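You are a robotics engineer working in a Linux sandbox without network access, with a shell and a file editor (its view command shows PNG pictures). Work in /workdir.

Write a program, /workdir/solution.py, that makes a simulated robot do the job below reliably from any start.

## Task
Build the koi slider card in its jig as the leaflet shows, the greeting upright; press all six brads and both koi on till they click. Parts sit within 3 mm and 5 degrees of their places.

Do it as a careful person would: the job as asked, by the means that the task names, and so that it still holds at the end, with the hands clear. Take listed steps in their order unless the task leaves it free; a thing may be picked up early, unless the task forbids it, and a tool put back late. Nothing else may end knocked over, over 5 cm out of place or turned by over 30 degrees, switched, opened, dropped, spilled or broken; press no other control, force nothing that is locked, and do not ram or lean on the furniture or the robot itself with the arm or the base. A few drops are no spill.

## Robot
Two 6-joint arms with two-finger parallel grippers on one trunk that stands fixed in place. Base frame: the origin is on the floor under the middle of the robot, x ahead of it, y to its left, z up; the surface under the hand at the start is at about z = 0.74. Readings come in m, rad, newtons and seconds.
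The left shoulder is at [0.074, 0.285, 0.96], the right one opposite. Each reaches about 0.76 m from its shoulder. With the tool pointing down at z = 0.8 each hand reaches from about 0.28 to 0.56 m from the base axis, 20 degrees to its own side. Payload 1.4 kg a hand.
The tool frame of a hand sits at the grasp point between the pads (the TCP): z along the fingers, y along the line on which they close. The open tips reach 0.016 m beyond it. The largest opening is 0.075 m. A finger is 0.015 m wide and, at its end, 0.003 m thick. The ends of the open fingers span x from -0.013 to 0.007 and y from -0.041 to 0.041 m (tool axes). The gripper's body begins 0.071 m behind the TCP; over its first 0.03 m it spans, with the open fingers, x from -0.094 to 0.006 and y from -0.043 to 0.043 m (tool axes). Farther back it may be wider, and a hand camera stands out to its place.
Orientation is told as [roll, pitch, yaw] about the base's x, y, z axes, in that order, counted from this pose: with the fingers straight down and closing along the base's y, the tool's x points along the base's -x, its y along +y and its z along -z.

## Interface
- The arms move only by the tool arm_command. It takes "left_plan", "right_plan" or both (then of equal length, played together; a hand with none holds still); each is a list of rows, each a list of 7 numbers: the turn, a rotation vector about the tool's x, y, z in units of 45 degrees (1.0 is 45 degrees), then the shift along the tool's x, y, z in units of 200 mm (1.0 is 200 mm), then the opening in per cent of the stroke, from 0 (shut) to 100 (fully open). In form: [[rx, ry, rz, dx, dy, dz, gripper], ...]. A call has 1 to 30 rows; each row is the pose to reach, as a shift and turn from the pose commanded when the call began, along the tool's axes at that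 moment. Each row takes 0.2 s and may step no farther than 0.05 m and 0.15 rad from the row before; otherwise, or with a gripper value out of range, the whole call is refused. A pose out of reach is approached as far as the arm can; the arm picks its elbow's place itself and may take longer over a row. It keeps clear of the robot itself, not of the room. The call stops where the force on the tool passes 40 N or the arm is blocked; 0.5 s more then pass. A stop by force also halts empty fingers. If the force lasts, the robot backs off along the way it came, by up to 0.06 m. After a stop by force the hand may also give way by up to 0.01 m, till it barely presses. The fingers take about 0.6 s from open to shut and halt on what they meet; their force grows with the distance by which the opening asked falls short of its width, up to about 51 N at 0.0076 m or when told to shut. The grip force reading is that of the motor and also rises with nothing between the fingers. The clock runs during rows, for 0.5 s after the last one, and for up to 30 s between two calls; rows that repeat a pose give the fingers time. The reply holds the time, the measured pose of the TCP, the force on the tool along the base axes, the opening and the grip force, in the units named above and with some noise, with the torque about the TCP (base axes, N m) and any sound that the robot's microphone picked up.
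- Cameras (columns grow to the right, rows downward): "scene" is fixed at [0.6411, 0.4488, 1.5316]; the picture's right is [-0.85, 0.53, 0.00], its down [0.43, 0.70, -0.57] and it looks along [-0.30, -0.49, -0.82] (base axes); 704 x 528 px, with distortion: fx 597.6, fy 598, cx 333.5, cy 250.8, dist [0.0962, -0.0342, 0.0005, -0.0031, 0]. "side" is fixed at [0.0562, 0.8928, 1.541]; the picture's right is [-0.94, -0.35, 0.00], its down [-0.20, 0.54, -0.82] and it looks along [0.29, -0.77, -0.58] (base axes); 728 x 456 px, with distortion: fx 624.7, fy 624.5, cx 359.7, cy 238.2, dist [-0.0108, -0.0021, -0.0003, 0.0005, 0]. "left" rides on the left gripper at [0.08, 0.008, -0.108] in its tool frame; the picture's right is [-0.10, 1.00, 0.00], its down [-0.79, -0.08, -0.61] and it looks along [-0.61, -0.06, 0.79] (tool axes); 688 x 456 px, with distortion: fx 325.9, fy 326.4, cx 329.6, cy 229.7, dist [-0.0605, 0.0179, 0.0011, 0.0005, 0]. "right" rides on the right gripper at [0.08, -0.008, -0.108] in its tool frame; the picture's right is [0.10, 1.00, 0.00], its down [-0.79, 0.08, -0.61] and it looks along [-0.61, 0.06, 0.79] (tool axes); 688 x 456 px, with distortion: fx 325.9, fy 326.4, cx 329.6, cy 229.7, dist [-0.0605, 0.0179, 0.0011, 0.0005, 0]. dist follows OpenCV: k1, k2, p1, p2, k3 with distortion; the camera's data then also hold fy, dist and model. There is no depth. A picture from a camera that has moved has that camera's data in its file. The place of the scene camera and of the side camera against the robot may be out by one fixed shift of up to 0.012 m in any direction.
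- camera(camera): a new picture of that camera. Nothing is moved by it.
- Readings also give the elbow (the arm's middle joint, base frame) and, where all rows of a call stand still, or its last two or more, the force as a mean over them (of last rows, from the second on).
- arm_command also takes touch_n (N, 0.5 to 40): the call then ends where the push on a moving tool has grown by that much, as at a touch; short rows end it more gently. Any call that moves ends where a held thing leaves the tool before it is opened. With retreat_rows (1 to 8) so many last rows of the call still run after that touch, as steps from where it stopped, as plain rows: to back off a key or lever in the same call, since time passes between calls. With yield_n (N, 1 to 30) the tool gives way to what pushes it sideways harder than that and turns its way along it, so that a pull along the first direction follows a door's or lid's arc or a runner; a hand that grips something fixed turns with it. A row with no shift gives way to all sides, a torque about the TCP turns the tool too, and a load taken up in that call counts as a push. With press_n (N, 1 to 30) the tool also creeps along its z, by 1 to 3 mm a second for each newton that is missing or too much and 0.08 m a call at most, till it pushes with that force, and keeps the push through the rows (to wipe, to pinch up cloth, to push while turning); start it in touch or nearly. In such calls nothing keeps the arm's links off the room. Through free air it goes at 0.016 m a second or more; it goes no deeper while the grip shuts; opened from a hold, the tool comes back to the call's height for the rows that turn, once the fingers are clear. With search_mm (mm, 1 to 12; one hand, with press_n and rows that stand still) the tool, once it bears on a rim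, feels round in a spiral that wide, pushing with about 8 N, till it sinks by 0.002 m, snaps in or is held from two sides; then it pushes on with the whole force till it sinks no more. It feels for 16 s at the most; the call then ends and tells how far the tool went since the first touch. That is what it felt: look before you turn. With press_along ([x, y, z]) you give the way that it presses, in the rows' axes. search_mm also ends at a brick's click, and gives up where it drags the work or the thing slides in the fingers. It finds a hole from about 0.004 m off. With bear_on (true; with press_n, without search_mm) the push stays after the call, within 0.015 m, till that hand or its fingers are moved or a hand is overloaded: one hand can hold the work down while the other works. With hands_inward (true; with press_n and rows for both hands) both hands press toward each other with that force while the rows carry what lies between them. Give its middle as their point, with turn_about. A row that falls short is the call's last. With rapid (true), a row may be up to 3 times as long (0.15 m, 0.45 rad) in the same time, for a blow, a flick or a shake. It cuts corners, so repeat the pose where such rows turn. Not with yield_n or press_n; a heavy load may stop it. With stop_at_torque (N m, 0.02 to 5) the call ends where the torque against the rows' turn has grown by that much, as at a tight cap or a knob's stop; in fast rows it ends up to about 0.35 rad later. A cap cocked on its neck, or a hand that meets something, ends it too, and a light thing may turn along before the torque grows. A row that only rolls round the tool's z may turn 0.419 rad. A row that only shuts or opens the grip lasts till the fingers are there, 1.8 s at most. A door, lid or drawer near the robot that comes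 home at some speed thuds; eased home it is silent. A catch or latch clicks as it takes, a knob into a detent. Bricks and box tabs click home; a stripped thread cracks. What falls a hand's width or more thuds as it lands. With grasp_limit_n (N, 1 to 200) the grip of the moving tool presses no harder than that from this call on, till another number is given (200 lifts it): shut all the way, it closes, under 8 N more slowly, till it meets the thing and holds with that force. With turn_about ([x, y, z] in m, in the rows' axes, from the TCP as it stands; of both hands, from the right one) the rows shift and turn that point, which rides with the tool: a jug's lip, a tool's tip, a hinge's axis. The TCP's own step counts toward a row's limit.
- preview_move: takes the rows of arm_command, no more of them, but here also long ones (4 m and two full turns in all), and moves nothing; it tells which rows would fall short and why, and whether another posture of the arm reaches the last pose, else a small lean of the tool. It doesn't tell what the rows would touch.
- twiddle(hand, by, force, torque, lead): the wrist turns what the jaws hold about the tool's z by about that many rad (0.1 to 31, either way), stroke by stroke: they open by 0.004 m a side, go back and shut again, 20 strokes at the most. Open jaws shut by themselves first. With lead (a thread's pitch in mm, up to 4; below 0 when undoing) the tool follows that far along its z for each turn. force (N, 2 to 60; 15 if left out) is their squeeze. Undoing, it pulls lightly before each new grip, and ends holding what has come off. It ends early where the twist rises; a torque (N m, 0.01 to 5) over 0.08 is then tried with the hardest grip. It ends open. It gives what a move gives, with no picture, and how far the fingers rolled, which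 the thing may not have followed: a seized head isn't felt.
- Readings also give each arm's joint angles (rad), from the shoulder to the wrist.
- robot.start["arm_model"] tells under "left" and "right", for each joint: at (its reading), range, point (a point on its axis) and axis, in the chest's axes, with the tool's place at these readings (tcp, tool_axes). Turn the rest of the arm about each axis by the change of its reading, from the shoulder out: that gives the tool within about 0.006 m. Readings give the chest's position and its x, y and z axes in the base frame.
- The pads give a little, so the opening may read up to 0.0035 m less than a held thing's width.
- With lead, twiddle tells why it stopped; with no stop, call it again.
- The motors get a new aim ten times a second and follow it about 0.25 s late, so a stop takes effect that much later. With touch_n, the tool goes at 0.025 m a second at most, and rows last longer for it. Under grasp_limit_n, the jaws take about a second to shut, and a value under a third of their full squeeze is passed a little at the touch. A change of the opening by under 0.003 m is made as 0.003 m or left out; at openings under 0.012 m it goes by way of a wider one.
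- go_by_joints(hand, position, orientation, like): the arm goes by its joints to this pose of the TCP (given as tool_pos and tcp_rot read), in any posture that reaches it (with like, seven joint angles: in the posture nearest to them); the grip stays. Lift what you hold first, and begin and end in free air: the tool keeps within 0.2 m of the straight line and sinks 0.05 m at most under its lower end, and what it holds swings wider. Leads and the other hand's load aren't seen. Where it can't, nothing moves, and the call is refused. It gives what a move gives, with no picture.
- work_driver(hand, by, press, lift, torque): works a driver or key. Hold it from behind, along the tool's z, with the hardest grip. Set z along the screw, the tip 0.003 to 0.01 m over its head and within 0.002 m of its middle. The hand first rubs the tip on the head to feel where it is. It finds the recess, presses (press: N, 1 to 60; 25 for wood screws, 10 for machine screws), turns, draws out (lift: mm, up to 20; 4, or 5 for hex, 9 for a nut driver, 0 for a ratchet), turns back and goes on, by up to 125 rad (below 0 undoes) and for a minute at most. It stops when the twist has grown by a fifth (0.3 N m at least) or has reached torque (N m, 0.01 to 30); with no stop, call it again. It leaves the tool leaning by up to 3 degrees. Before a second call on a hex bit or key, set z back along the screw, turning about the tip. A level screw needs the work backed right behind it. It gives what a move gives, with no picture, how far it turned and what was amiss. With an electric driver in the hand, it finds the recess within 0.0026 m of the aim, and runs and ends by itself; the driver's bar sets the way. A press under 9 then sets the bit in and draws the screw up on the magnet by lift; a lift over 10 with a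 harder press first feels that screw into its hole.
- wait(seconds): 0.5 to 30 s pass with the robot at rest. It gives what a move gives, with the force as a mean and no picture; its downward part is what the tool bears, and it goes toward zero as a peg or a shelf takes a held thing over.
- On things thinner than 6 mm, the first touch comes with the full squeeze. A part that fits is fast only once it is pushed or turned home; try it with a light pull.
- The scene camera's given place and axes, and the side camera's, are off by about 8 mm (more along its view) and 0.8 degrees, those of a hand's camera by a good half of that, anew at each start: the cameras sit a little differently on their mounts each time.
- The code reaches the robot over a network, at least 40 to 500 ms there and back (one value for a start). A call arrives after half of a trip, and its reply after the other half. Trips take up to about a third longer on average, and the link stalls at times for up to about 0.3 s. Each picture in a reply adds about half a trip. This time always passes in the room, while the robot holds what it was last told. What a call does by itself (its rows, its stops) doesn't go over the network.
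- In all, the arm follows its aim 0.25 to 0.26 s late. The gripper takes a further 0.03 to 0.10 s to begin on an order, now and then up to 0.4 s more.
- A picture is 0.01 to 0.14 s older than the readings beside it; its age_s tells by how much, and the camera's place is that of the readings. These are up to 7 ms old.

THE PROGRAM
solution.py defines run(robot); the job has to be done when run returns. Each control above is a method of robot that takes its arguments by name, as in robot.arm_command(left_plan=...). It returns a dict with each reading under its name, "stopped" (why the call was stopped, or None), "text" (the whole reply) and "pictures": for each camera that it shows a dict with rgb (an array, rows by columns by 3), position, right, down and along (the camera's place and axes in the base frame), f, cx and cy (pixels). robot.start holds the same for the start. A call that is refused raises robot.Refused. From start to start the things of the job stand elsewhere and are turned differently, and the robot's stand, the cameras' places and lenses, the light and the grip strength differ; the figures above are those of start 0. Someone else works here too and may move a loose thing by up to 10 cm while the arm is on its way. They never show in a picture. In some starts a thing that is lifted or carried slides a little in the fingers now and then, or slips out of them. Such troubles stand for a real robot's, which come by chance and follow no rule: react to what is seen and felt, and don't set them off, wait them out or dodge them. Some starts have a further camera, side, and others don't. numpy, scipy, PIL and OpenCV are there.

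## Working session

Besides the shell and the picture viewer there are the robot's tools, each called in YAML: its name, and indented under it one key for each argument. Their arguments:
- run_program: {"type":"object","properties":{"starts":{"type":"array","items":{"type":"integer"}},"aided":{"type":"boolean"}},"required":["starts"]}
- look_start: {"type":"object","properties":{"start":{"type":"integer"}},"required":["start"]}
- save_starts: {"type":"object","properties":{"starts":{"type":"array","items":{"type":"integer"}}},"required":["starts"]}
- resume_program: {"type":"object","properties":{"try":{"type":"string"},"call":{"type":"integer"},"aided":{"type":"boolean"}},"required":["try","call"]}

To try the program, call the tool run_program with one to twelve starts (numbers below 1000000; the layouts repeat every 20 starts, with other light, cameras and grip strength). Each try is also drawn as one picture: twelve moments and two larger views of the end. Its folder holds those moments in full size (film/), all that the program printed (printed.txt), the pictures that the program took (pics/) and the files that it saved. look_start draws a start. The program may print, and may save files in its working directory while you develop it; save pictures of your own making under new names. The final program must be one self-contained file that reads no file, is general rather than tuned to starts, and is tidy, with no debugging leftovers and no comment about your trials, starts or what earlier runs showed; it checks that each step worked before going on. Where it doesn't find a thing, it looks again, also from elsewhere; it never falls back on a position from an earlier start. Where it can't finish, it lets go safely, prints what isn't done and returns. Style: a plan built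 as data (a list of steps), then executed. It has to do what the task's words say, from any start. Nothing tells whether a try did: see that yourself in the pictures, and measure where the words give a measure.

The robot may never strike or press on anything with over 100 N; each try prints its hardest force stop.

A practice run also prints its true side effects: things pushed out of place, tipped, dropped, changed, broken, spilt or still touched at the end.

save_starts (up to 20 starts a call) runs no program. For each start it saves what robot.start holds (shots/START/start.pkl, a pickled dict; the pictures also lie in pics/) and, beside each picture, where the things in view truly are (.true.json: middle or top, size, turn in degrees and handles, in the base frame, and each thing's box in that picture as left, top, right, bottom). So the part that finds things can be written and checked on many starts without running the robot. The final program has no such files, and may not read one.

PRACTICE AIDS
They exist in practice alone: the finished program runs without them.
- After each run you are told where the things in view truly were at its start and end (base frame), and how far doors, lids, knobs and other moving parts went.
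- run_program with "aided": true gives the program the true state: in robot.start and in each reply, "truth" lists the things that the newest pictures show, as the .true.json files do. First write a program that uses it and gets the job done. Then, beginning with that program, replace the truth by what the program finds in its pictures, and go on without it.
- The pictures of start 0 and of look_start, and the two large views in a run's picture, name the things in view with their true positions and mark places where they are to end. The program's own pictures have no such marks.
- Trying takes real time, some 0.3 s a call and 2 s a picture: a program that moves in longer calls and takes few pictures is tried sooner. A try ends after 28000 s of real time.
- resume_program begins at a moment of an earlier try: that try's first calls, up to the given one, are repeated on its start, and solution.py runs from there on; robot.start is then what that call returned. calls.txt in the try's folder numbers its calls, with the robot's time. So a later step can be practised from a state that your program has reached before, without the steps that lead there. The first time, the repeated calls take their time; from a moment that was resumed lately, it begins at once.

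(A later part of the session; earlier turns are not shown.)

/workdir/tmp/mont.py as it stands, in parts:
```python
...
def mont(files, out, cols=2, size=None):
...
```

View /workdir/tmp/m1.png

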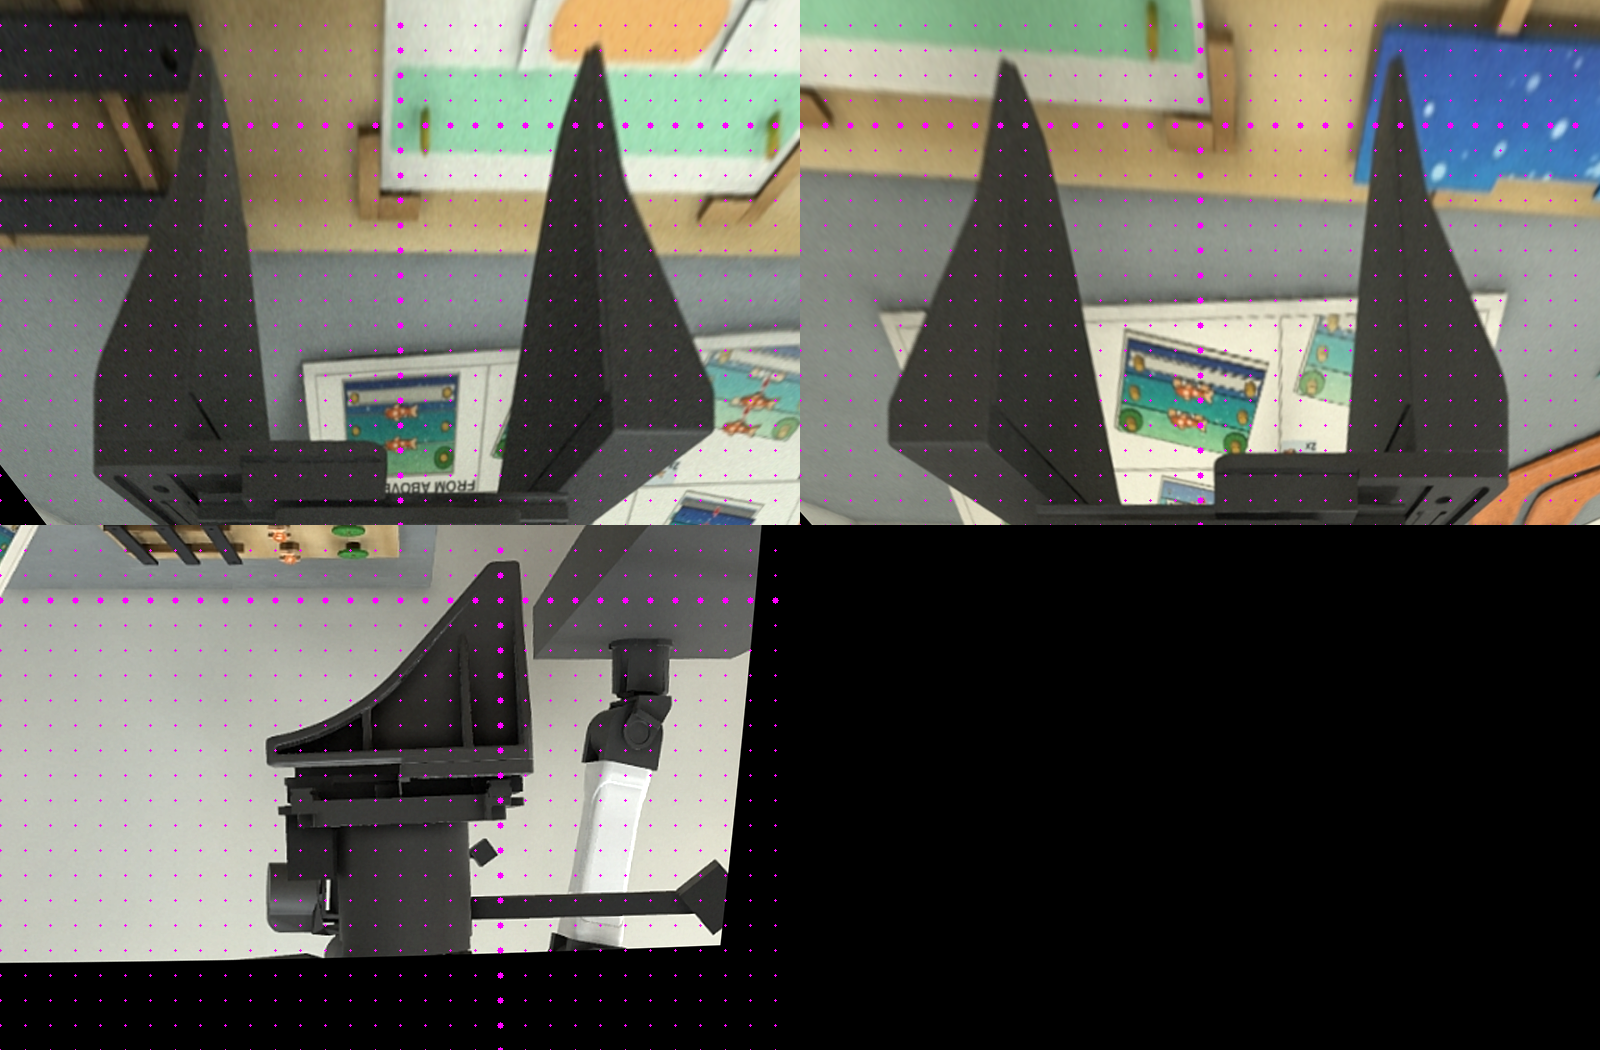

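```bash
cd /workdir; ls -la . tmp runs; cat tmp/base.py; cat tmp/vis.py
```

```text
.:
total 36
drwxr-xr-x  7 agent agent 4096 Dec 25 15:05 .
drwxr-xr-x 22 root  root  4096 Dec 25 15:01 ..
drwxr-xr-x  2 agent agent 4096 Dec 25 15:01 pics
drwxr-xr-x  8 agent agent 4096 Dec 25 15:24 runs
drwxr-xr-x 22 agent agent 4096 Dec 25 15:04 shots
-rw-r--r--  1 agent agent 4384 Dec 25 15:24 solution.py
drwxr-xr-x  3 agent agent 4096 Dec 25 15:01 start0
drwxr-xr-x  2 agent agent 4096 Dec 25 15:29 tmp

runs:
total 32
drwxr-xr-x 8 agent agent 4096 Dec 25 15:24 .
drwxr-xr-x 7 agent agent 4096 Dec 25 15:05 ..
drwxr-xr-x 4 agent agent 4096 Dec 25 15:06 002_start0
drwxr-xr-x 4 agent agent 4096 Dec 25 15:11 003_start14
drwxr-xr-x 4 agent agent 4096 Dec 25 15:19 004_start14
drwxr-xr-x 4 agent agent 4096 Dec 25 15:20 005_start2
drwxr-xr-x 4 agent agent 4096 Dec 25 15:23 006_start2
drwxr-xr-x 4 agent agent 4096 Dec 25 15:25 007_start2

tmp:
total 16688
drwxr-xr-x 2 agent agent    4096 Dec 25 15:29 .
drwxr-xr-x 7 agent agent    4096 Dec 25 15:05 ..
-rw-r--r-- 1 agent agent    7787 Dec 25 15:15 ba.py
-rw-r--r-- 1 agent agent    8459 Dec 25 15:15 ba14.pkl
-rw-r--r-- 1 agent agent    3367 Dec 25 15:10 base.py
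-rw-r--r-- 1 agent agent    1229 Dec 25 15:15 cal.py
-rw-r--r-- 1 agent agent    2159 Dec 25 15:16 cal2.py
-rw-r--r-- 1 agent agent    2272 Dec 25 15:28 geo.py
-rw-r--r-- 1 agent agent     874 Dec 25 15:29 geo2.py
-rw-r--r-- 1 agent agent    2148 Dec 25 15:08 kin.py
-rw-r--r-- 1 agent agent 1436937 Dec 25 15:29 m1.png
-rw-r--r-- 1 agent agent 7329076 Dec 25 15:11 m2.png
-rw-r--r-- 1 agent agent 8252751 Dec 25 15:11 m3.png
-rw-r--r-- 1 agent agent     755 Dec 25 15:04 mont.py
-rw-r--r-- 1 agent agent    1185 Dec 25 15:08 reach.py
lrwxrwxrwx 1 agent agent       8 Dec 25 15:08 shots -> ../shots
-rw-r--r-- 1 agent agent    1531 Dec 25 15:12 vis.py
import numpy as np, pickle, cv2
from scipy.spatial.transform import Rotation as Rot
np.set_printoptions(precision=4,suppress=True,linewidth=170)
R0=np.diag([-1.,1.,-1.])
def Rof(rpy): return Rot.from_euler('xyz',rpy).as_matrix()@R0
def rv(v): return Rot.from_rotvec(v).as_matrix()
def vr(R): return Rot.from_matrix(R).as_rotvec()
J=[0,1,3,4,5,6]
class Kin:
    def __init__(s,st,side):
        m=st['arm_model'][side]; s.at=np.array(m['at'])[J]; s.rng=np.array(m['range'])[J]; s.side=side
        c=np.array([0,0,0.96])
        s.pt=np.array(m['point'])[J]+c; s.ax=np.array(m['axis'])[J]; s.ax/=np.linalg.norm(s.ax,axis=1)[:,None]
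        s.tcp=np.array(m['tcp'])+c; s.R=Rot.from_matrix(np.array(m['tool_axes']).T).as_matrix()
    def fk(s,q,jac=False):
        R=np.eye(3); t=np.zeros(3); P=[];A=[]
        for i in range(6):
            p=R@s.pt[i]+t; a=R@s.ax[i]; P.append(p);A.append(a)
            Q=rv(a*(q[i]-s.at[i])); R=Q@R; t=Q@(t-p)+p
        p=R@s.tcp+t; Rt=R@s.R
        if jac:
            P=np.array(P);A=np.array(A)
            return p,Rt,np.vstack([np.cross(A,p-P).T,A.T]),P
        return p,Rt
    def seed(s,p,R):
        b=s.pt[0]; az=np.arctan2(p[1]-b[1],p[0]-b[0]); yaw=np.arctan2(-R[1,0],-R[0,0]); sg=1 if s.side=='right' else -1
        return np.array([az*sg,0.7,1.4,0.9,1.57,np.clip((az-yaw)*sg,-2,2)])
    def ik(s,p,R,q0=None,it=60):
        q=(s.seed(p,R) if q0 is None else q0).copy()
        for _ in range(it):
            pp,RR,Jm,_=s.fk(q,True); e=np.r_[p-pp,0.2*vr(R@RR.T)]
            Jm=Jm*np.array([1,1,1,.2,.2,.2])[:,None]
            if np.linalg.norm(e)<1e-7: break
            d=np.linalg.solve(Jm.T@Jm+1e-5*np.eye(6),Jm.T@e); d*=min(1,0.3/np.abs(d).max())
            q=np.clip(q+d,s.rng[:,0]+0.02,s.rng[:,1]-0.02); q[2]=max(q[2],0.4)
        return q,np.linalg.norm(e)
class Arm:
    def __init__(s,robot,side):
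        s.r=robot; s.side=side; st=robot.start; s.k=Kin(st,side)
        s.p=np.array(st[side+'_tool_pos']); s.R=Rof(st[side+'_tcp_rot']); s.g=100*st[side+'_width']/0.075; s.g=min(100,max(0,s.g)); s.last=st
        s.q=np.array(st[side+'_joint angles'])[J]
    def send(s,poses,g=None,**kw):
        g=s.g if g is None else g
        rows=[[float(v) for v in (*(vr(s.R.T@R)/(np.pi/4)),*(s.R.T@(p-s.p)/0.2),g)] for p,R in poses]
        rep=s.r.arm_command(**{s.side+'_plan':rows},**kw)
        s.p,s.R=poses[-1]; s.g,s.last=g,rep; s.q=s.k.ik(s.p,s.R,s.q)[0]
        return rep
    def move(s,p=None,R=None,g=None,step=0.04,hold=0,joint=False,**kw):
        p=s.p if p is None else np.array(p,float); R=s.R if R is None else (Rof(R) if len(np.shape(R))==1 else R)
        q,e=s.k.ik(p,R)
        if e>1e-4: print('unreachable',s.side,p,e); return None
        n=max(1,int(np.ceil(np.linalg.norm(p-s.p)/step)),int(np.ceil(np.linalg.norm(vr(s.R.T@R))/0.12)))
        if joint:
            n=int(n*1.2)+1; poses=[s.k.fk(s.q+(q-s.q)*(i+1)/n) for i in range(n)]
        else:
            poses=[(s.p+(p-s.p)*(i+1)/n, s.R@rv(vr(s.R.T@R)*(i+1)/n)) for i in range(n)]
        poses+= [poses[-1]]*hold
        while poses:
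            rep=s.send(poses[:30],g,**kw); poses=poses[30:]
        return rep
    def meas(s):
        return np.array(s.last[s.side+'_tool_pos']),Rof(s.last[s.side+'_tcp_rot']),np.array(s.last[s.side+'_joint angles'])[J]
def strip(rep): return {k:v for k,v in rep.items() if k not in('truth',)}
import numpy as np, cv2, pickle
from scipy.spatial.transform import Rotation as Rot
np.set_printoptions(precision=4,suppress=True,linewidth=170)
def rv(v): return cv2.Rodrigues(np.asarray(v,float))[0]
def vr(R): return Rot.from_matrix(R).as_rotvec()
class Cam:
    def __init__(s,pic):
        s.rgb=pic['rgb']; s.f=np.array([pic['f'],pic.get('fy',pic['f'])]); s.c=np.array([pic['cx'],pic['cy']]); s.d=np.array(pic.get('dist',[0]*5),float)
        s.R=Rot.from_matrix(np.array([pic['right'],pic['down'],pic['along']]).T).as_matrix(); s.p=np.array(pic['position'],float)
        s.img=cv2.GaussianBlur(s.rgb.astype(np.float32),(0,0),0.7)
    def pix(s,X):
        z=np.maximum(X[...,2],1e-3); x=np.clip(X[...,0]/z,-2,2);y=np.clip(X[...,1]/z,-2,2); r=x*x+y*y; k1,k2,p1,p2,k3=s.d
        a=1+r*(k1+r*(k2+r*k3))
        return np.stack([x*a+2*p1*x*y+p2*(r+2*x*x),y*a+p1*(r+2*y*y)+2*p2*x*y],-1)*s.f+s.c
    def proj(s,P): return s.pix((np.asarray(P)-s.p)@s.R)
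    def ray(s,uv):
        K=np.array([[s.f[0],0,s.c[0]],[0,s.f[1],s.c[1]],[0,0,1]])
        n=cv2.undistortPointsIter(np.array(uv,float).reshape(-1,1,2),K,s.d,None,None,(3,30,1e-9)).reshape(-1,2)
        return np.c_[n,np.ones(len(n))]@s.R.T
    def hit(s,uv,z):
        r=s.ray(uv); return s.p+r*((z-s.p[2])/r[:,2])[:,None]
    def ortho(s,x0,x1,y0,y1,z,res):
        X,Y=np.meshgrid(np.arange(x1,x0,-res),np.arange(y1,y0,-res),indexing='ij')
        uv=s.proj(np.stack([X,Y,0*X+z],-1)).astype(np.float32)
        return cv2.remap(s.rgb,uv[...,0],uv[...,1],cv2.INTER_CUBIC)
```

```bash
cd /workdir; cat tmp/ba.py; cat tmp/cal2.py; cat tmp/mont.py; cat solution.py | tail -60
```

```text
from vis import *
from scipy.optimize import least_squares
from scipy.sparse import lil_matrix
import sys
COL=dict(blue=(68,110,179),teal=(59,177,175),mint=(150,215,172),orange=(248,194,120),white=(226,231,214),wood=(190,165,110),black=(46,49,47),table=(130,137,133),dark=(30,30,25),green=(70,150,66))
G=dict(cx=0.4430,cy=-0.055,cyaw=0,zc=0.753,cw=0.0665,cl=0.09,pitch=0.043,sw=0.011,sl=0.086,ow=0.008,ol=0.022,op=0.0215,
  s0=0.413,s1=0.461,s2=0.509,sy=-0.3,stw=0.008,stl=0.085,sth=0.075,str=0.0028,
  bt=0.347,bm=0.422,bb=0.497,by=0.19,bw=0.021,bl=0.089,bn=0.025,bd=0.0055,bh=0.075,br=0.0025,bho=0.0,
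  nx=0.277,nw=0.01,nl=0.085,nh=0.075,nr=0.0025,
  bx0=0.225,bx1=0.536,by0=-0.40,by1=0.29,zb=0.749,zs=0.763,zt=0.762)
def seg(a,b,n,m=0.06):
    a=np.array(a,float);b=np.array(b,float); t=np.linspace(m,1-m,n)[:,None]; d=(b-a)/np.linalg.norm(b-a)
    return a+(b-a)*t, np.tile([d[1],-d[0]],(n,1))
def poly(pts,ns):
    o=[seg(pts[i],pts[(i+1)%len(pts)],n,0.06 if n>5 else 0.25) for i,n in enumerate(ns) if n]
    return np.vstack([a for a,b in o]),np.vstack([b for a,b in o])
def rect(w,l,n=(2,20)): return poly([(-w,-l),(w,-l),(w,l),(-w,l)],[n[0],n[1],n[0],n[1]])
def arc(c,r,a0,a1,n,s=1):
    a=np.linspace(a0,a1,n,endpoint=False)+(a1-a0)/n/2; u=np.c_[np.cos(a),np.sin(a)]; return np.array(c)+r*u,u*s
def model(g,off=(0,0)):
    out=[]
    def add(name,pn,c,z,th,ci,co,yaw=0):
        p,n=pn; R=rv([0,0,yaw])[:2,:2]; p=p@R.T+c+off; n=n@R.T
        out.append((name,np.c_[p,np.full(len(p),z)],np.c_[n,np.zeros(len(p))],th,ci,co))
    c=np.array([g['cx'],g['cy']])
    def sh(pn,d): return pn[0]+d,pn[1]
    for k,col in((-1,'blue'),(0,'teal'),(1,'mint')): add('stripe',sh(rect(g['sw'],g['sl'],(3,20)),[k*g['pitch'],0]),c,g['zc'],0,col,'white',g['cyaw'])
    for k in(-1,1):
        add('orange',sh(rect(g['ow'],g['ol'],(0,6)),[k*g['op'],0]),c,g['zc'],0,'orange','white',g['cyaw'])
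        add('orange',arc([k*g['op'],g['ol']],g['ow'],0,np.pi,5),c,g['zc'],0,'orange','white',g['cyaw'])
        add('orange',arc([k*g['op'],-g['ol']],g['ow'],np.pi,2*np.pi,5),c,g['zc'],0,'orange','white',g['cyaw'])
    add('card',poly([(-g['cw'],-g['cl']),(g['cw'],-g['cl']),(g['cw'],g['cl']),(-g['cw'],g['cl'])],[10,14,10,14]),c,g['zc'],g['zc']-g['zb'],'white','wood',g['cyaw'])
    for k in('s0','s1','s2'):
        add('strip',rect(g['stw'],g['stl'],(3,20)),[g[k],g['sy']],g['zs'],0.004,'black','wood')
    for k,col,(n0,n1) in(('bt','teal',(1,1)),('bm','mint',(1,0)),('bb','blue',(0,1))):
        w,l,n,d=g['bw'],g['bl'],g['bn'],g['bd']
        pts=[(-w,-l),(w,-l),(w,-n),(w-d*n1-1e-9,-n),(w-d*n1-1e-9,n),(w,n),(w,l),(-w,l),(-w,n),(-w+d*n0+1e-9,n),(-w+d*n0+1e-9,-n),(-w,-n)]
        add('band',poly(pts,[6,8,n1,6,n1,8,6,8,n0,6,n0,8]),[g[k],g['by']],g['zt'],0.003,col,'wood')
        for s in(-1,1): add('bandhole',arc([g['bho']*(n0-n1),s*g['bh']],g['br'],0,2*np.pi,8,-1),[g[k],g['by']],g['zt'],0,col,'dark')
    add('banner',rect(g['nw'],g['nl']-0.01,(0,20)),[g['nx'],g['by']],g['zt'],0.003,'white','wood')
    for s in(-1,1): add('banhole',arc([0,s*g['nh']],g['nr'],0,2*np.pi,8,-1),[g['nx'],g['by']],g['zt'],0,'white','dark')
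    add('board',poly([(g['bx0'],g['by0']),(g['bx1'],g['by0']),(g['bx1'],g['by1']),(g['bx0'],g['by1'])],[20,50,20,50]),[0,0],g['zb'],0.009,'wood','table')
    return out
def flat(m):
    P=np.vstack([e[1] for e in m]);N=np.vstack([e[2] for e in m]);th=np.concatenate([[e[3]]*len(e[1]) for e in m])
    ci=np.vstack([[COL[e[4]]]*len(e[1]) for e in m]).astype(float);co=np.vstack([[COL[e[5]]]*len(e[1]) for e in m]).astype(float)
    nm=np.concatenate([[e[0]]*len(e[1]) for e in m]); return P,N,th,ci,co,nm
def cdist(a,b):
    la=np.log(a+12);lb=np.log(b+12); d=la-lb; m=d.mean(-1,keepdims=True)
    return ((d-m)**2).sum(-1)/0.16**2+(m[...,0]/0.5)**2
def measure(c,P,N,th,ci,co,rad):
    low=(np.einsum('ij,ij->i',c.p-P,N)>0)
    Q=P-np.outer(low*th,[0,0,1]); T=np.cross([0,0,1],N)
    uv=c.proj(Q); t=c.proj(Q+T*1e-4)-uv; t/=np.linalg.norm(t,axis=1)[:,None]+1e-12; n=np.c_[t[:,1],-t[:,0]]
    n*=np.sign(np.einsum('ij,ij->i',c.proj(Q+N*1e-4)-uv,n))[:,None]
    s=np.arange(-rad-3,rad+3.01,0.5); xy=(uv[:,None]+n[:,None]*s[None,:,None]).astype(np.float32)
    pr=cv2.remap(c.img,xy[...,0],xy[...,1],cv2.INTER_CUBIC,borderMode=cv2.BORDER_REPLICATE).clip(0,255)
    F=ci/np.linalg.norm(ci,axis=1)[:,None]; d=co-ci
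    ch=co-F*np.einsum('ij,ij->i',co,F)[:,None]
    d=np.where(((th>0)&(ci.sum(1)>200))[:,None],ch,d); d/=np.linalg.norm(d,axis=1)[:,None]
    v=np.einsum('ijk,ik->ij',pr,d); g=(v[:,2:]-v[:,:-2])[:,4:-4]; sm=s[5:-5]
    a=pr[:,:-10];b=pr[:,10:]; dark=(co.sum(1)<100)[:,None]
    sc=g*np.exp(-0.15*(cdist(a,ci[:,None])+np.where(dark,0,cdist(b,co[:,None]))))
    pk=np.zeros_like(g,bool); pk[:,1:-1]=(g[:,1:-1]>=g[:,:-2])&(g[:,1:-1]>g[:,2:])
    sc=np.where(pk,sc,0)*np.exp(-0.5*(sm/rad)**2); k=sc.argmax(1).clip(1,len(sm)-2); i=np.arange(len(k))
    y0,y1,y2=g[i,k-1],g[i,k],g[i,k+1]; o=sm[k]+0.25*(y0-y2)/np.minimum(y0-2*y1+y2,-1e-6)
    ob=uv+n*o[:,None]; H,W=c.img.shape[:2]
    ok=(sc[i,k]>2.5)&(ob[:,0]>3)&(ob[:,0]<W-4)&(ob[:,1]>3)&(ob[:,1]<H-4)&((Q-c.p)@c.R[:,2]>0.05)&(np.linalg.norm(Q-c.p,axis=1)<0.45)
    return ok,low,ob,n
def fit(c,fl,rads=(25,25,15,10,6,4,3)):
    P,N,th,ci,co,nm=fl
    for rad in rads:
        ok,low,ob,n=measure(c,P,N,th,ci,co,rad); Q=(P-np.outer(low*th,[0,0,1]))[ok]; p0,R0=c.p.copy(),c.R.copy()
        def res(x):
            X=(Q-p0-x[:3])@(rv(x[3:])@R0); return np.r_[np.einsum('ij,ij->i',c.pix(X)-ob[ok],n[ok]),x[:3]/0.02,x[3:]/0.06]
        r=least_squares(res,np.zeros(6),loss='cauchy',f_scale=max(0.5,rad/5),x_scale=0.01); c.p=p0+r.x[:3]; c.R=rv(r.x[3:])@R0
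    return ok.sum(),np.median(np.abs(r.fun[:-6])),(np.abs(r.fun[:-6])<1).sum()
if __name__=='__main__':
    log=pickle.load(open('../runs/003_start14/log.pkl','rb'))
    cams=[Cam(l['pic']) for l in log]; g=dict(G)
    fixed={'sy','by','zb','s1','bm'}; keys=[k for k in g if k not in fixed]
    for it in range(4):
        fl=flat(model(g)); st=[]
        for i,c in enumerate(cams):
            if it in (0,1): cams[i]=c=Cam(log[i]['pic']); st.append(fit(c,fl))
            else: st.append(fit(c,fl,(4,3)))
        good=[i for i,s in enumerate(st) if s[2]>70 and s[2]>0.6*s[0]]
        print('good',len(good),'bad',[(i,st[i][0],st[i][2]) for i in range(len(st)) if i not in good])
        M=[measure(cams[i],*fl[:5],4) for i in good]
        for gn in range(4):
            def geo(gg): return flat(model(gg))
            f0=geo(g); dG=[]
            for k in keys:
                g2=dict(g); g2[k]+=1e-5; dG.append(geo(g2))
            H=np.eye(len(keys))/0.01**2; b=np.zeros(len(keys)); keep=[]; allr=[];alln=[]
            for i,(ok,low,ob,n) in zip(good,M):
                c=cams[i]
                def r_(f,x=np.zeros(6)):
                    Q=(f[0]-np.outer(low*f[2],[0,0,1]))[ok]; return np.einsum('ij,ij->i',c.pix((Q-c.p-x[:3])@(rv(x[3:])@c.R))-ob[ok],n[ok])
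                r=r_(f0); A=np.array([(r_(f)-r)/1e-5 for f in dG]).T; B=np.array([(r_(f0,x)-r)/1e-5 for x in np.eye(6)*1e-5]).T
                w=1/(1+(r/0.4)**2); Hb=np.linalg.inv(B.T@(B*w[:,None])); C=A.T@(B*w[:,None])
                H+=A.T@(A*w[:,None])-C@Hb@C.T; b+=A.T@(w*r)-C@Hb@(B.T@(w*r)); keep.append((c,Hb,C,B.T@(w*r))); allr.append(r);alln.append(f0[5][ok])
            d=-np.linalg.solve(H,b)
            for k,v in zip(keys,d): g[k]+=v
            for c,Hb,C,bb in keep:
                x=-Hb@(bb+C.T@d); c.p=c.p+x[:3]; c.R=rv(x[3:])@c.R
        allr=np.concatenate(allr);alln=np.concatenate(alln)
        print({k:(round(float(np.median(allr[alln==k])),2),round(float(np.median(np.abs(allr[alln==k]))),2)) for k in set(alln.tolist())})
    print({k:round(float(v)*1000,2) for k,v in g.items()})
    pickle.dump((g,{i:(cams[i].p,cams[i].R) for i in good}),open('ba14.pkl','wb'))
from vis import *
from base import Kin,Rof,J
from scipy.optimize import least_squares
import sys
log=pickle.load(open('../runs/003_start14/log.pkl','rb')); g,poses=pickle.load(open('ba14.pkl','rb'))
st=pickle.load(open('../shots/14/start.pkl','rb'))
def torques(k,q):
    p,R,Jm,P=k.fk(q,True); A=Jm[3:].T
    ms=[(2,1.2,(P[1]+P[2])/2),(3,1.0,(P[2]+P[3])/2),(4,0.45,(P[3]+P[4])/2),(5,0.4,(P[4]+P[5])/2),(6,0.7,P[5]+R[:,2]*0.03+R[:,0]*0.01)]
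    return np.array([sum(np.cross(c-P[j],[0,0,-9.81*m])@A[j] for n,m,c in ms if n>j) for j in range(6)])
for side in('right','left'):
    k=Kin(st,side); D=[]
    for i,l in enumerate(log):
        if l['side']!=side: continue
        c=Cam(l['pic']); p=np.array(l['rep'][side+'_tool_pos']); R=Rof(l['rep'][side+'_tcp_rot']); q=np.array(l['rep'][side+'_joint angles'])[J]
        D.append((i,c.p,c.R,q,p,R,*poses[i],l['qc']))
    he=[(d[5].T@(d[1]-d[4]),d[5].T@d[2]) for d in D]
    hp=np.array([0.08,-0.008 if side=='right' else 0.008,-0.108]); hR=Rot.from_matrix([h[1] for h in he]).mean().as_matrix()
    Q=[];Tq=[];src=[]
    for i,cp,cR,q,p,R,tp,tR,qc in D:
        q2=k.ik(p,R,q)[0]; Q.append(q2); Tq.append(torques(k,q2))
    for name,mask in(('off+he',[1,1,0,0,0]),('+comp',[1,1,1,0,0]),('+base',[1,1,1,1,0]),('+back',[1,1,1,0,1]),('all',[1,1,1,1,1])):
        sig=np.r_[[0.03*mask[0]]*6,[0.004*mask[1]]*3,[0.01*mask[1]]*3,[0.02*mask[2]]*6,[0.004*mask[3]]*3,[0.03*mask[3]]*3,[0.005*mask[4]]*6]
        def res(z,raw=False):
            x=z*sig; o=[]
            for d,q,t in zip(D,Q,Tq):
                p,R=k.fk(q+x[:6]+x[12:18]*t+x[24:30]*np.tanh((q-d[8])/0.002)); B=rv(x[21:24]); p=B@(p-k.pt[0])+k.pt[0]+x[18:21]; R=B@R
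                cp=p+R@(hp+x[6:9]); cR=R@rv(x[9:12])@hR
                e=vr(cR@d[7].T); tcp=d[7]@hR.T@(-hp)
                o.append(np.r_[(cp-d[6]+np.cross(e,tcp))*1000,e*1000/3])
            return np.array(o) if raw else np.r_[np.ravel(o)/0.3,z]
        r=least_squares(res,np.zeros(30),loss='soft_l1'); o=res(r.x,True)
        print(side,name,'rms',np.round(np.sqrt((o**2).mean(0))*[1,1,1,3,3,3],2),'\n   ',np.round((r.x*sig*1000)[sig>0],1))
    print(np.round(np.array(Tq)[:4],2))
import sys, cv2, numpy as np
def mont(files, out, cols=2, size=None):
    ims=[cv2.imread(f) if isinstance(f,str) else f for f in files]
    if size is None: size=(max(i.shape[1] for i in ims), max(i.shape[0] for i in ims))
    o=[]
    for i in ims:
        s=min(size[0]/i.shape[1], size[1]/i.shape[0])
        r=cv2.resize(i,None,fx=s,fy=s,interpolation=cv2.INTER_AREA if s<1 else cv2.INTER_CUBIC)
        c=np.zeros((size[1],size[0],3),np.uint8); c[:min(r.shape[0],size[1]),:min(r.shape[1],size[0])]=r[:size[1],:size[0]]; o.append(c)
    while len(o)%cols: o.append(np.zeros_like(o[0]))
    cv2.imwrite(out,np.vstack([np.hstack(o[k:k+cols]) for k in range(0,len(o),cols)]))
if __name__=='__main__':
    mont(sys.argv[3:],sys.argv[1],int(sys.argv[2]))
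        return p,Rt
    def seed(s,p,R):
        b=s.pt[0]; az=np.arctan2(p[1]-b[1],p[0]-b[0]); yaw=np.arctan2(-R[1,0],-R[0,0]); sg=1 if s.side=='right' else -1
        return np.array([az*sg,0.7,1.4,0.9,1.57,np.clip((az-yaw)*sg,-2,2)])
    def ik(s,p,R,q0=None,it=60):
        q=(s.seed(p,R) if q0 is None else q0).copy()
        for _ in range(it):
            pp,RR,Jm,_=s.fk(q,True); e=np.r_[p-pp,0.2*vr(R@RR.T)]
            Jm=Jm*np.array([1,1,1,.2,.2,.2])[:,None]
            if np.linalg.norm(e)<1e-7: break
            d=np.linalg.solve(Jm.T@Jm+1e-5*np.eye(6),Jm.T@e); d*=min(1,0.3/np.abs(d).max())
            q=np.clip(q+d,s.rng[:,0]+0.02,s.rng[:,1]-0.02); q[2]=max(q[2],0.4)
        return q,np.linalg.norm(e)
class Arm:
    def __init__(s,robot,side):
        s.r=robot; s.side=side; st=robot.start; s.k=Kin(st,side)
        s.p=np.array(st[side+'_tool_pos']); s.R=Rof(st[side+'_tcp_rot']); s.g=100*st[side+'_width']/0.075; s.g=min(100,max(0,s.g)); s.last=st
        s.q=np.array(st[side+'_joint angles'])[J]
    def send(s,poses,g=None,**kw):
        g=s.g if g is None else g
        rows=[[float(v) for v in (*(vr(s.R.T@R)/(np.pi/4)),*(s.R.T@(p-s.p)/0.2),g)] for p,R in poses]
        rep=s.r.arm_command(**{s.side+'_plan':rows},**kw)
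        s.p,s.R=poses[-1]; s.g,s.last=g,rep; s.q=s.k.ik(s.p,s.R,s.q)[0]
        return rep
    def move(s,p=None,R=None,g=None,step=0.04,hold=0,joint=False,**kw):
        p=s.p if p is None else np.array(p,float); R=s.R if R is None else (Rof(R) if len(np.shape(R))==1 else R)
        q,e=s.k.ik(p,R)
        if e>1e-4: print('unreachable',s.side,p,e); return None
        n=max(1,int(np.ceil(np.linalg.norm(p-s.p)/step)),int(np.ceil(np.linalg.norm(vr(s.R.T@R))/0.12)))
        if joint:
            n=int(n*1.2)+1; poses=[s.k.fk(s.q+(q-s.q)*(i+1)/n) for i in range(n)]
        else:
            poses=[(s.p+(p-s.p)*(i+1)/n, s.R@rv(vr(s.R.T@R)*(i+1)/n)) for i in range(n)]
        poses+= [poses[-1]]*hold
        while poses:
            rep=s.send(poses[:30],g,**kw); poses=poses[30:]
        return rep
    def meas(s):
        return np.array(s.last[s.side+'_tool_pos']),Rof(s.last[s.side+'_tcp_rot']),np.array(s.last[s.side+'_joint angles'])[J]
def strip(rep): return {k:v for k,v in rep.items() if k not in('truth',)}
def run(robot):
    L=Arm(robot,'left'); R=Arm(robot,'right'); rng=np.random.default_rng(0)
    A=R; L.move([0.25,0.45,0.98],[0,0,0],joint=True); p=np.array([0.42,-0.15,0.80])
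    A.move(p,[0,0,1.57],joint=True,g=0); Rg=A.R.copy()
    def T(name,offs,prof):
        E=[]
        for o in offs:
            g=p+o; A.send([(g+np.array([0,0,f]),Rg) for f in prof]); pm,Rm,q=A.meas(); E.append((pm-p)*1000)
        print(name); 
        for r in np.array(E).T: print('  ',' '.join('%.1f'%v for v in r))
    prof=[0.01,0.01,0.008,0.006,0.004,0.002,0]
    T('same',np.zeros((8,3)),prof)
    T('scanx',np.outer(np.arange(16)*0.00025,[1,0,0]),prof)
    T('scany',np.outer(np.arange(16)*0.00025,[0,1,0]),prof)
    T('creepz',np.outer(-np.arange(20)*0.0005,[0,0,1]),[0])
    T('creepx',np.outer(np.arange(20)*0.0005,[1,0,0])+[0,0,-0.01],[0])
    E=[]
    for i in range(10):
        A.send([(p+np.array([0.01,0,-0.01]),Rg)]); E.append((A.meas()[0]-p)*1000)
    for r in np.array(E).T: print('  ',' '.join('%.1f'%v for v in r))
```

View /workdir/start0/pics/000_scene.png

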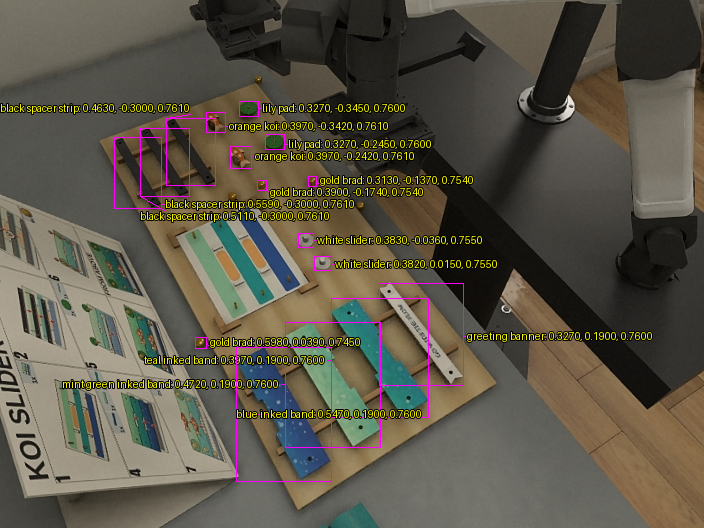

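```bash
cd /workdir/tmp; cat > t1.py <<'E'
from vis import *
from mont import mont
ims=[]
for side in('right','left'):
    S=[pickle.load(open(f'shots/{i}/start.pkl','rb'))['pictures'][side]['rgb'] for i in range(20)]
    ims+= [S[0][...,::-1],S[5][...,::-1]]
mont(ims,'m1.png',2)
st=pickle.load(open('shots/0/start.pkl','rb'))
print(st.keys()); print({k:v for k,v in st['pictures']['right'].items() if k!='rgb'}); print(st['arm_model']['right'])
E
python3 t1.py; ls ../runs/00*/
```

```text
dict_keys(['stopped', 'text', 'time', 'left_tool_pos', 'left_tcp_rot', 'left_force', 'left_moment', 'left_width', 'left_grasp_force', 'left_joint angles', 'left_elbow', 'right_tool_pos', 'right_tcp_rot', 'right_force', 'right_moment', 'right_width', 'right_grasp_force', 'right_joint angles', 'right_elbow', 'chest position', 'chest axes', 'pictures', 'arm_model'])
{'position': array([ 0.2451, -0.2326,  1.07  ]), 'right': array([-0.0968,  0.9953,  0.0031]), 'down': array([0.7891, 0.0749, 0.6097]), 'along': array([ 0.6066,  0.0614, -0.7927]), 'f': 325.9, 'cx': 329.6, 'cy': 229.7, 'fy': 326.4, 'dist': array([-0.0605,  0.0179,  0.0011,  0.0005,  0.    ]), 'model': 'radial', 'age_s': 0.055}
{'at': [0.24086, 0.17925, 0.0, 1.70327, 1.26222, 1.56608, 0.2412], 'range': [[-2.58309, 3.01942], [-1.53589, 2.05949], [0.0, 0.0], [0.03491, 3.05433], [-1.53589, 1.53589], [0.03491, 3.10669], [-2.05949, 2.05949]], 'point': [[0.06, -0.3, -0.0409], [0.0794, -0.2952, 0.0], [0.0794, -0.2952, 0.0], [0.1251, -0.284, 0.2598], [0.3694, -0.224, 0.2418], [0.4076, -0.2147, 0.1676], [0.3691, -0.2239, 0.1325]], 'axis': [[0.0, 0.0, 1.0], [-0.2385, 0.9712, 0.0], [0.0, 0.0, 0.0], [-0.2385, 0.9712, 0.0], [-0.2385, 0.9712, 0.0], [-0.9712, -0.2385, 0.0031], [-0.0042, 0.0038, -1.0]], 'slides': [False, False, False, False, False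, False, False], 'tcp': [0.3245, -0.2234, 0.0016], 'tool_axes': [[-1.0, 0.0005, 0.0042], [0.0005, 1.0, 0.0038], [-0.0042, 0.0038, -1.0]]}
../runs/002_start0/:
calls.txt
film
film.png
log.pkl
pics
printed.txt
solution.py

../runs/003_start14/:
calls.txt
film
film.png
log.pkl
pics
printed.txt
solution.py

../runs/004_start14/:
calls.txt
film
film.png
pics
printed.txt
solution.py

../runs/005_start2/:
calls.txt
film
film.png
log.pkl
pics
printed.txt
solution.py

../runs/006_start2/:
calls.txt
film
film.png
pics
printed.txt
solution.py

../runs/007_start2/:
calls.txt
film
film.png
pics
printed.txt
solution.py
```

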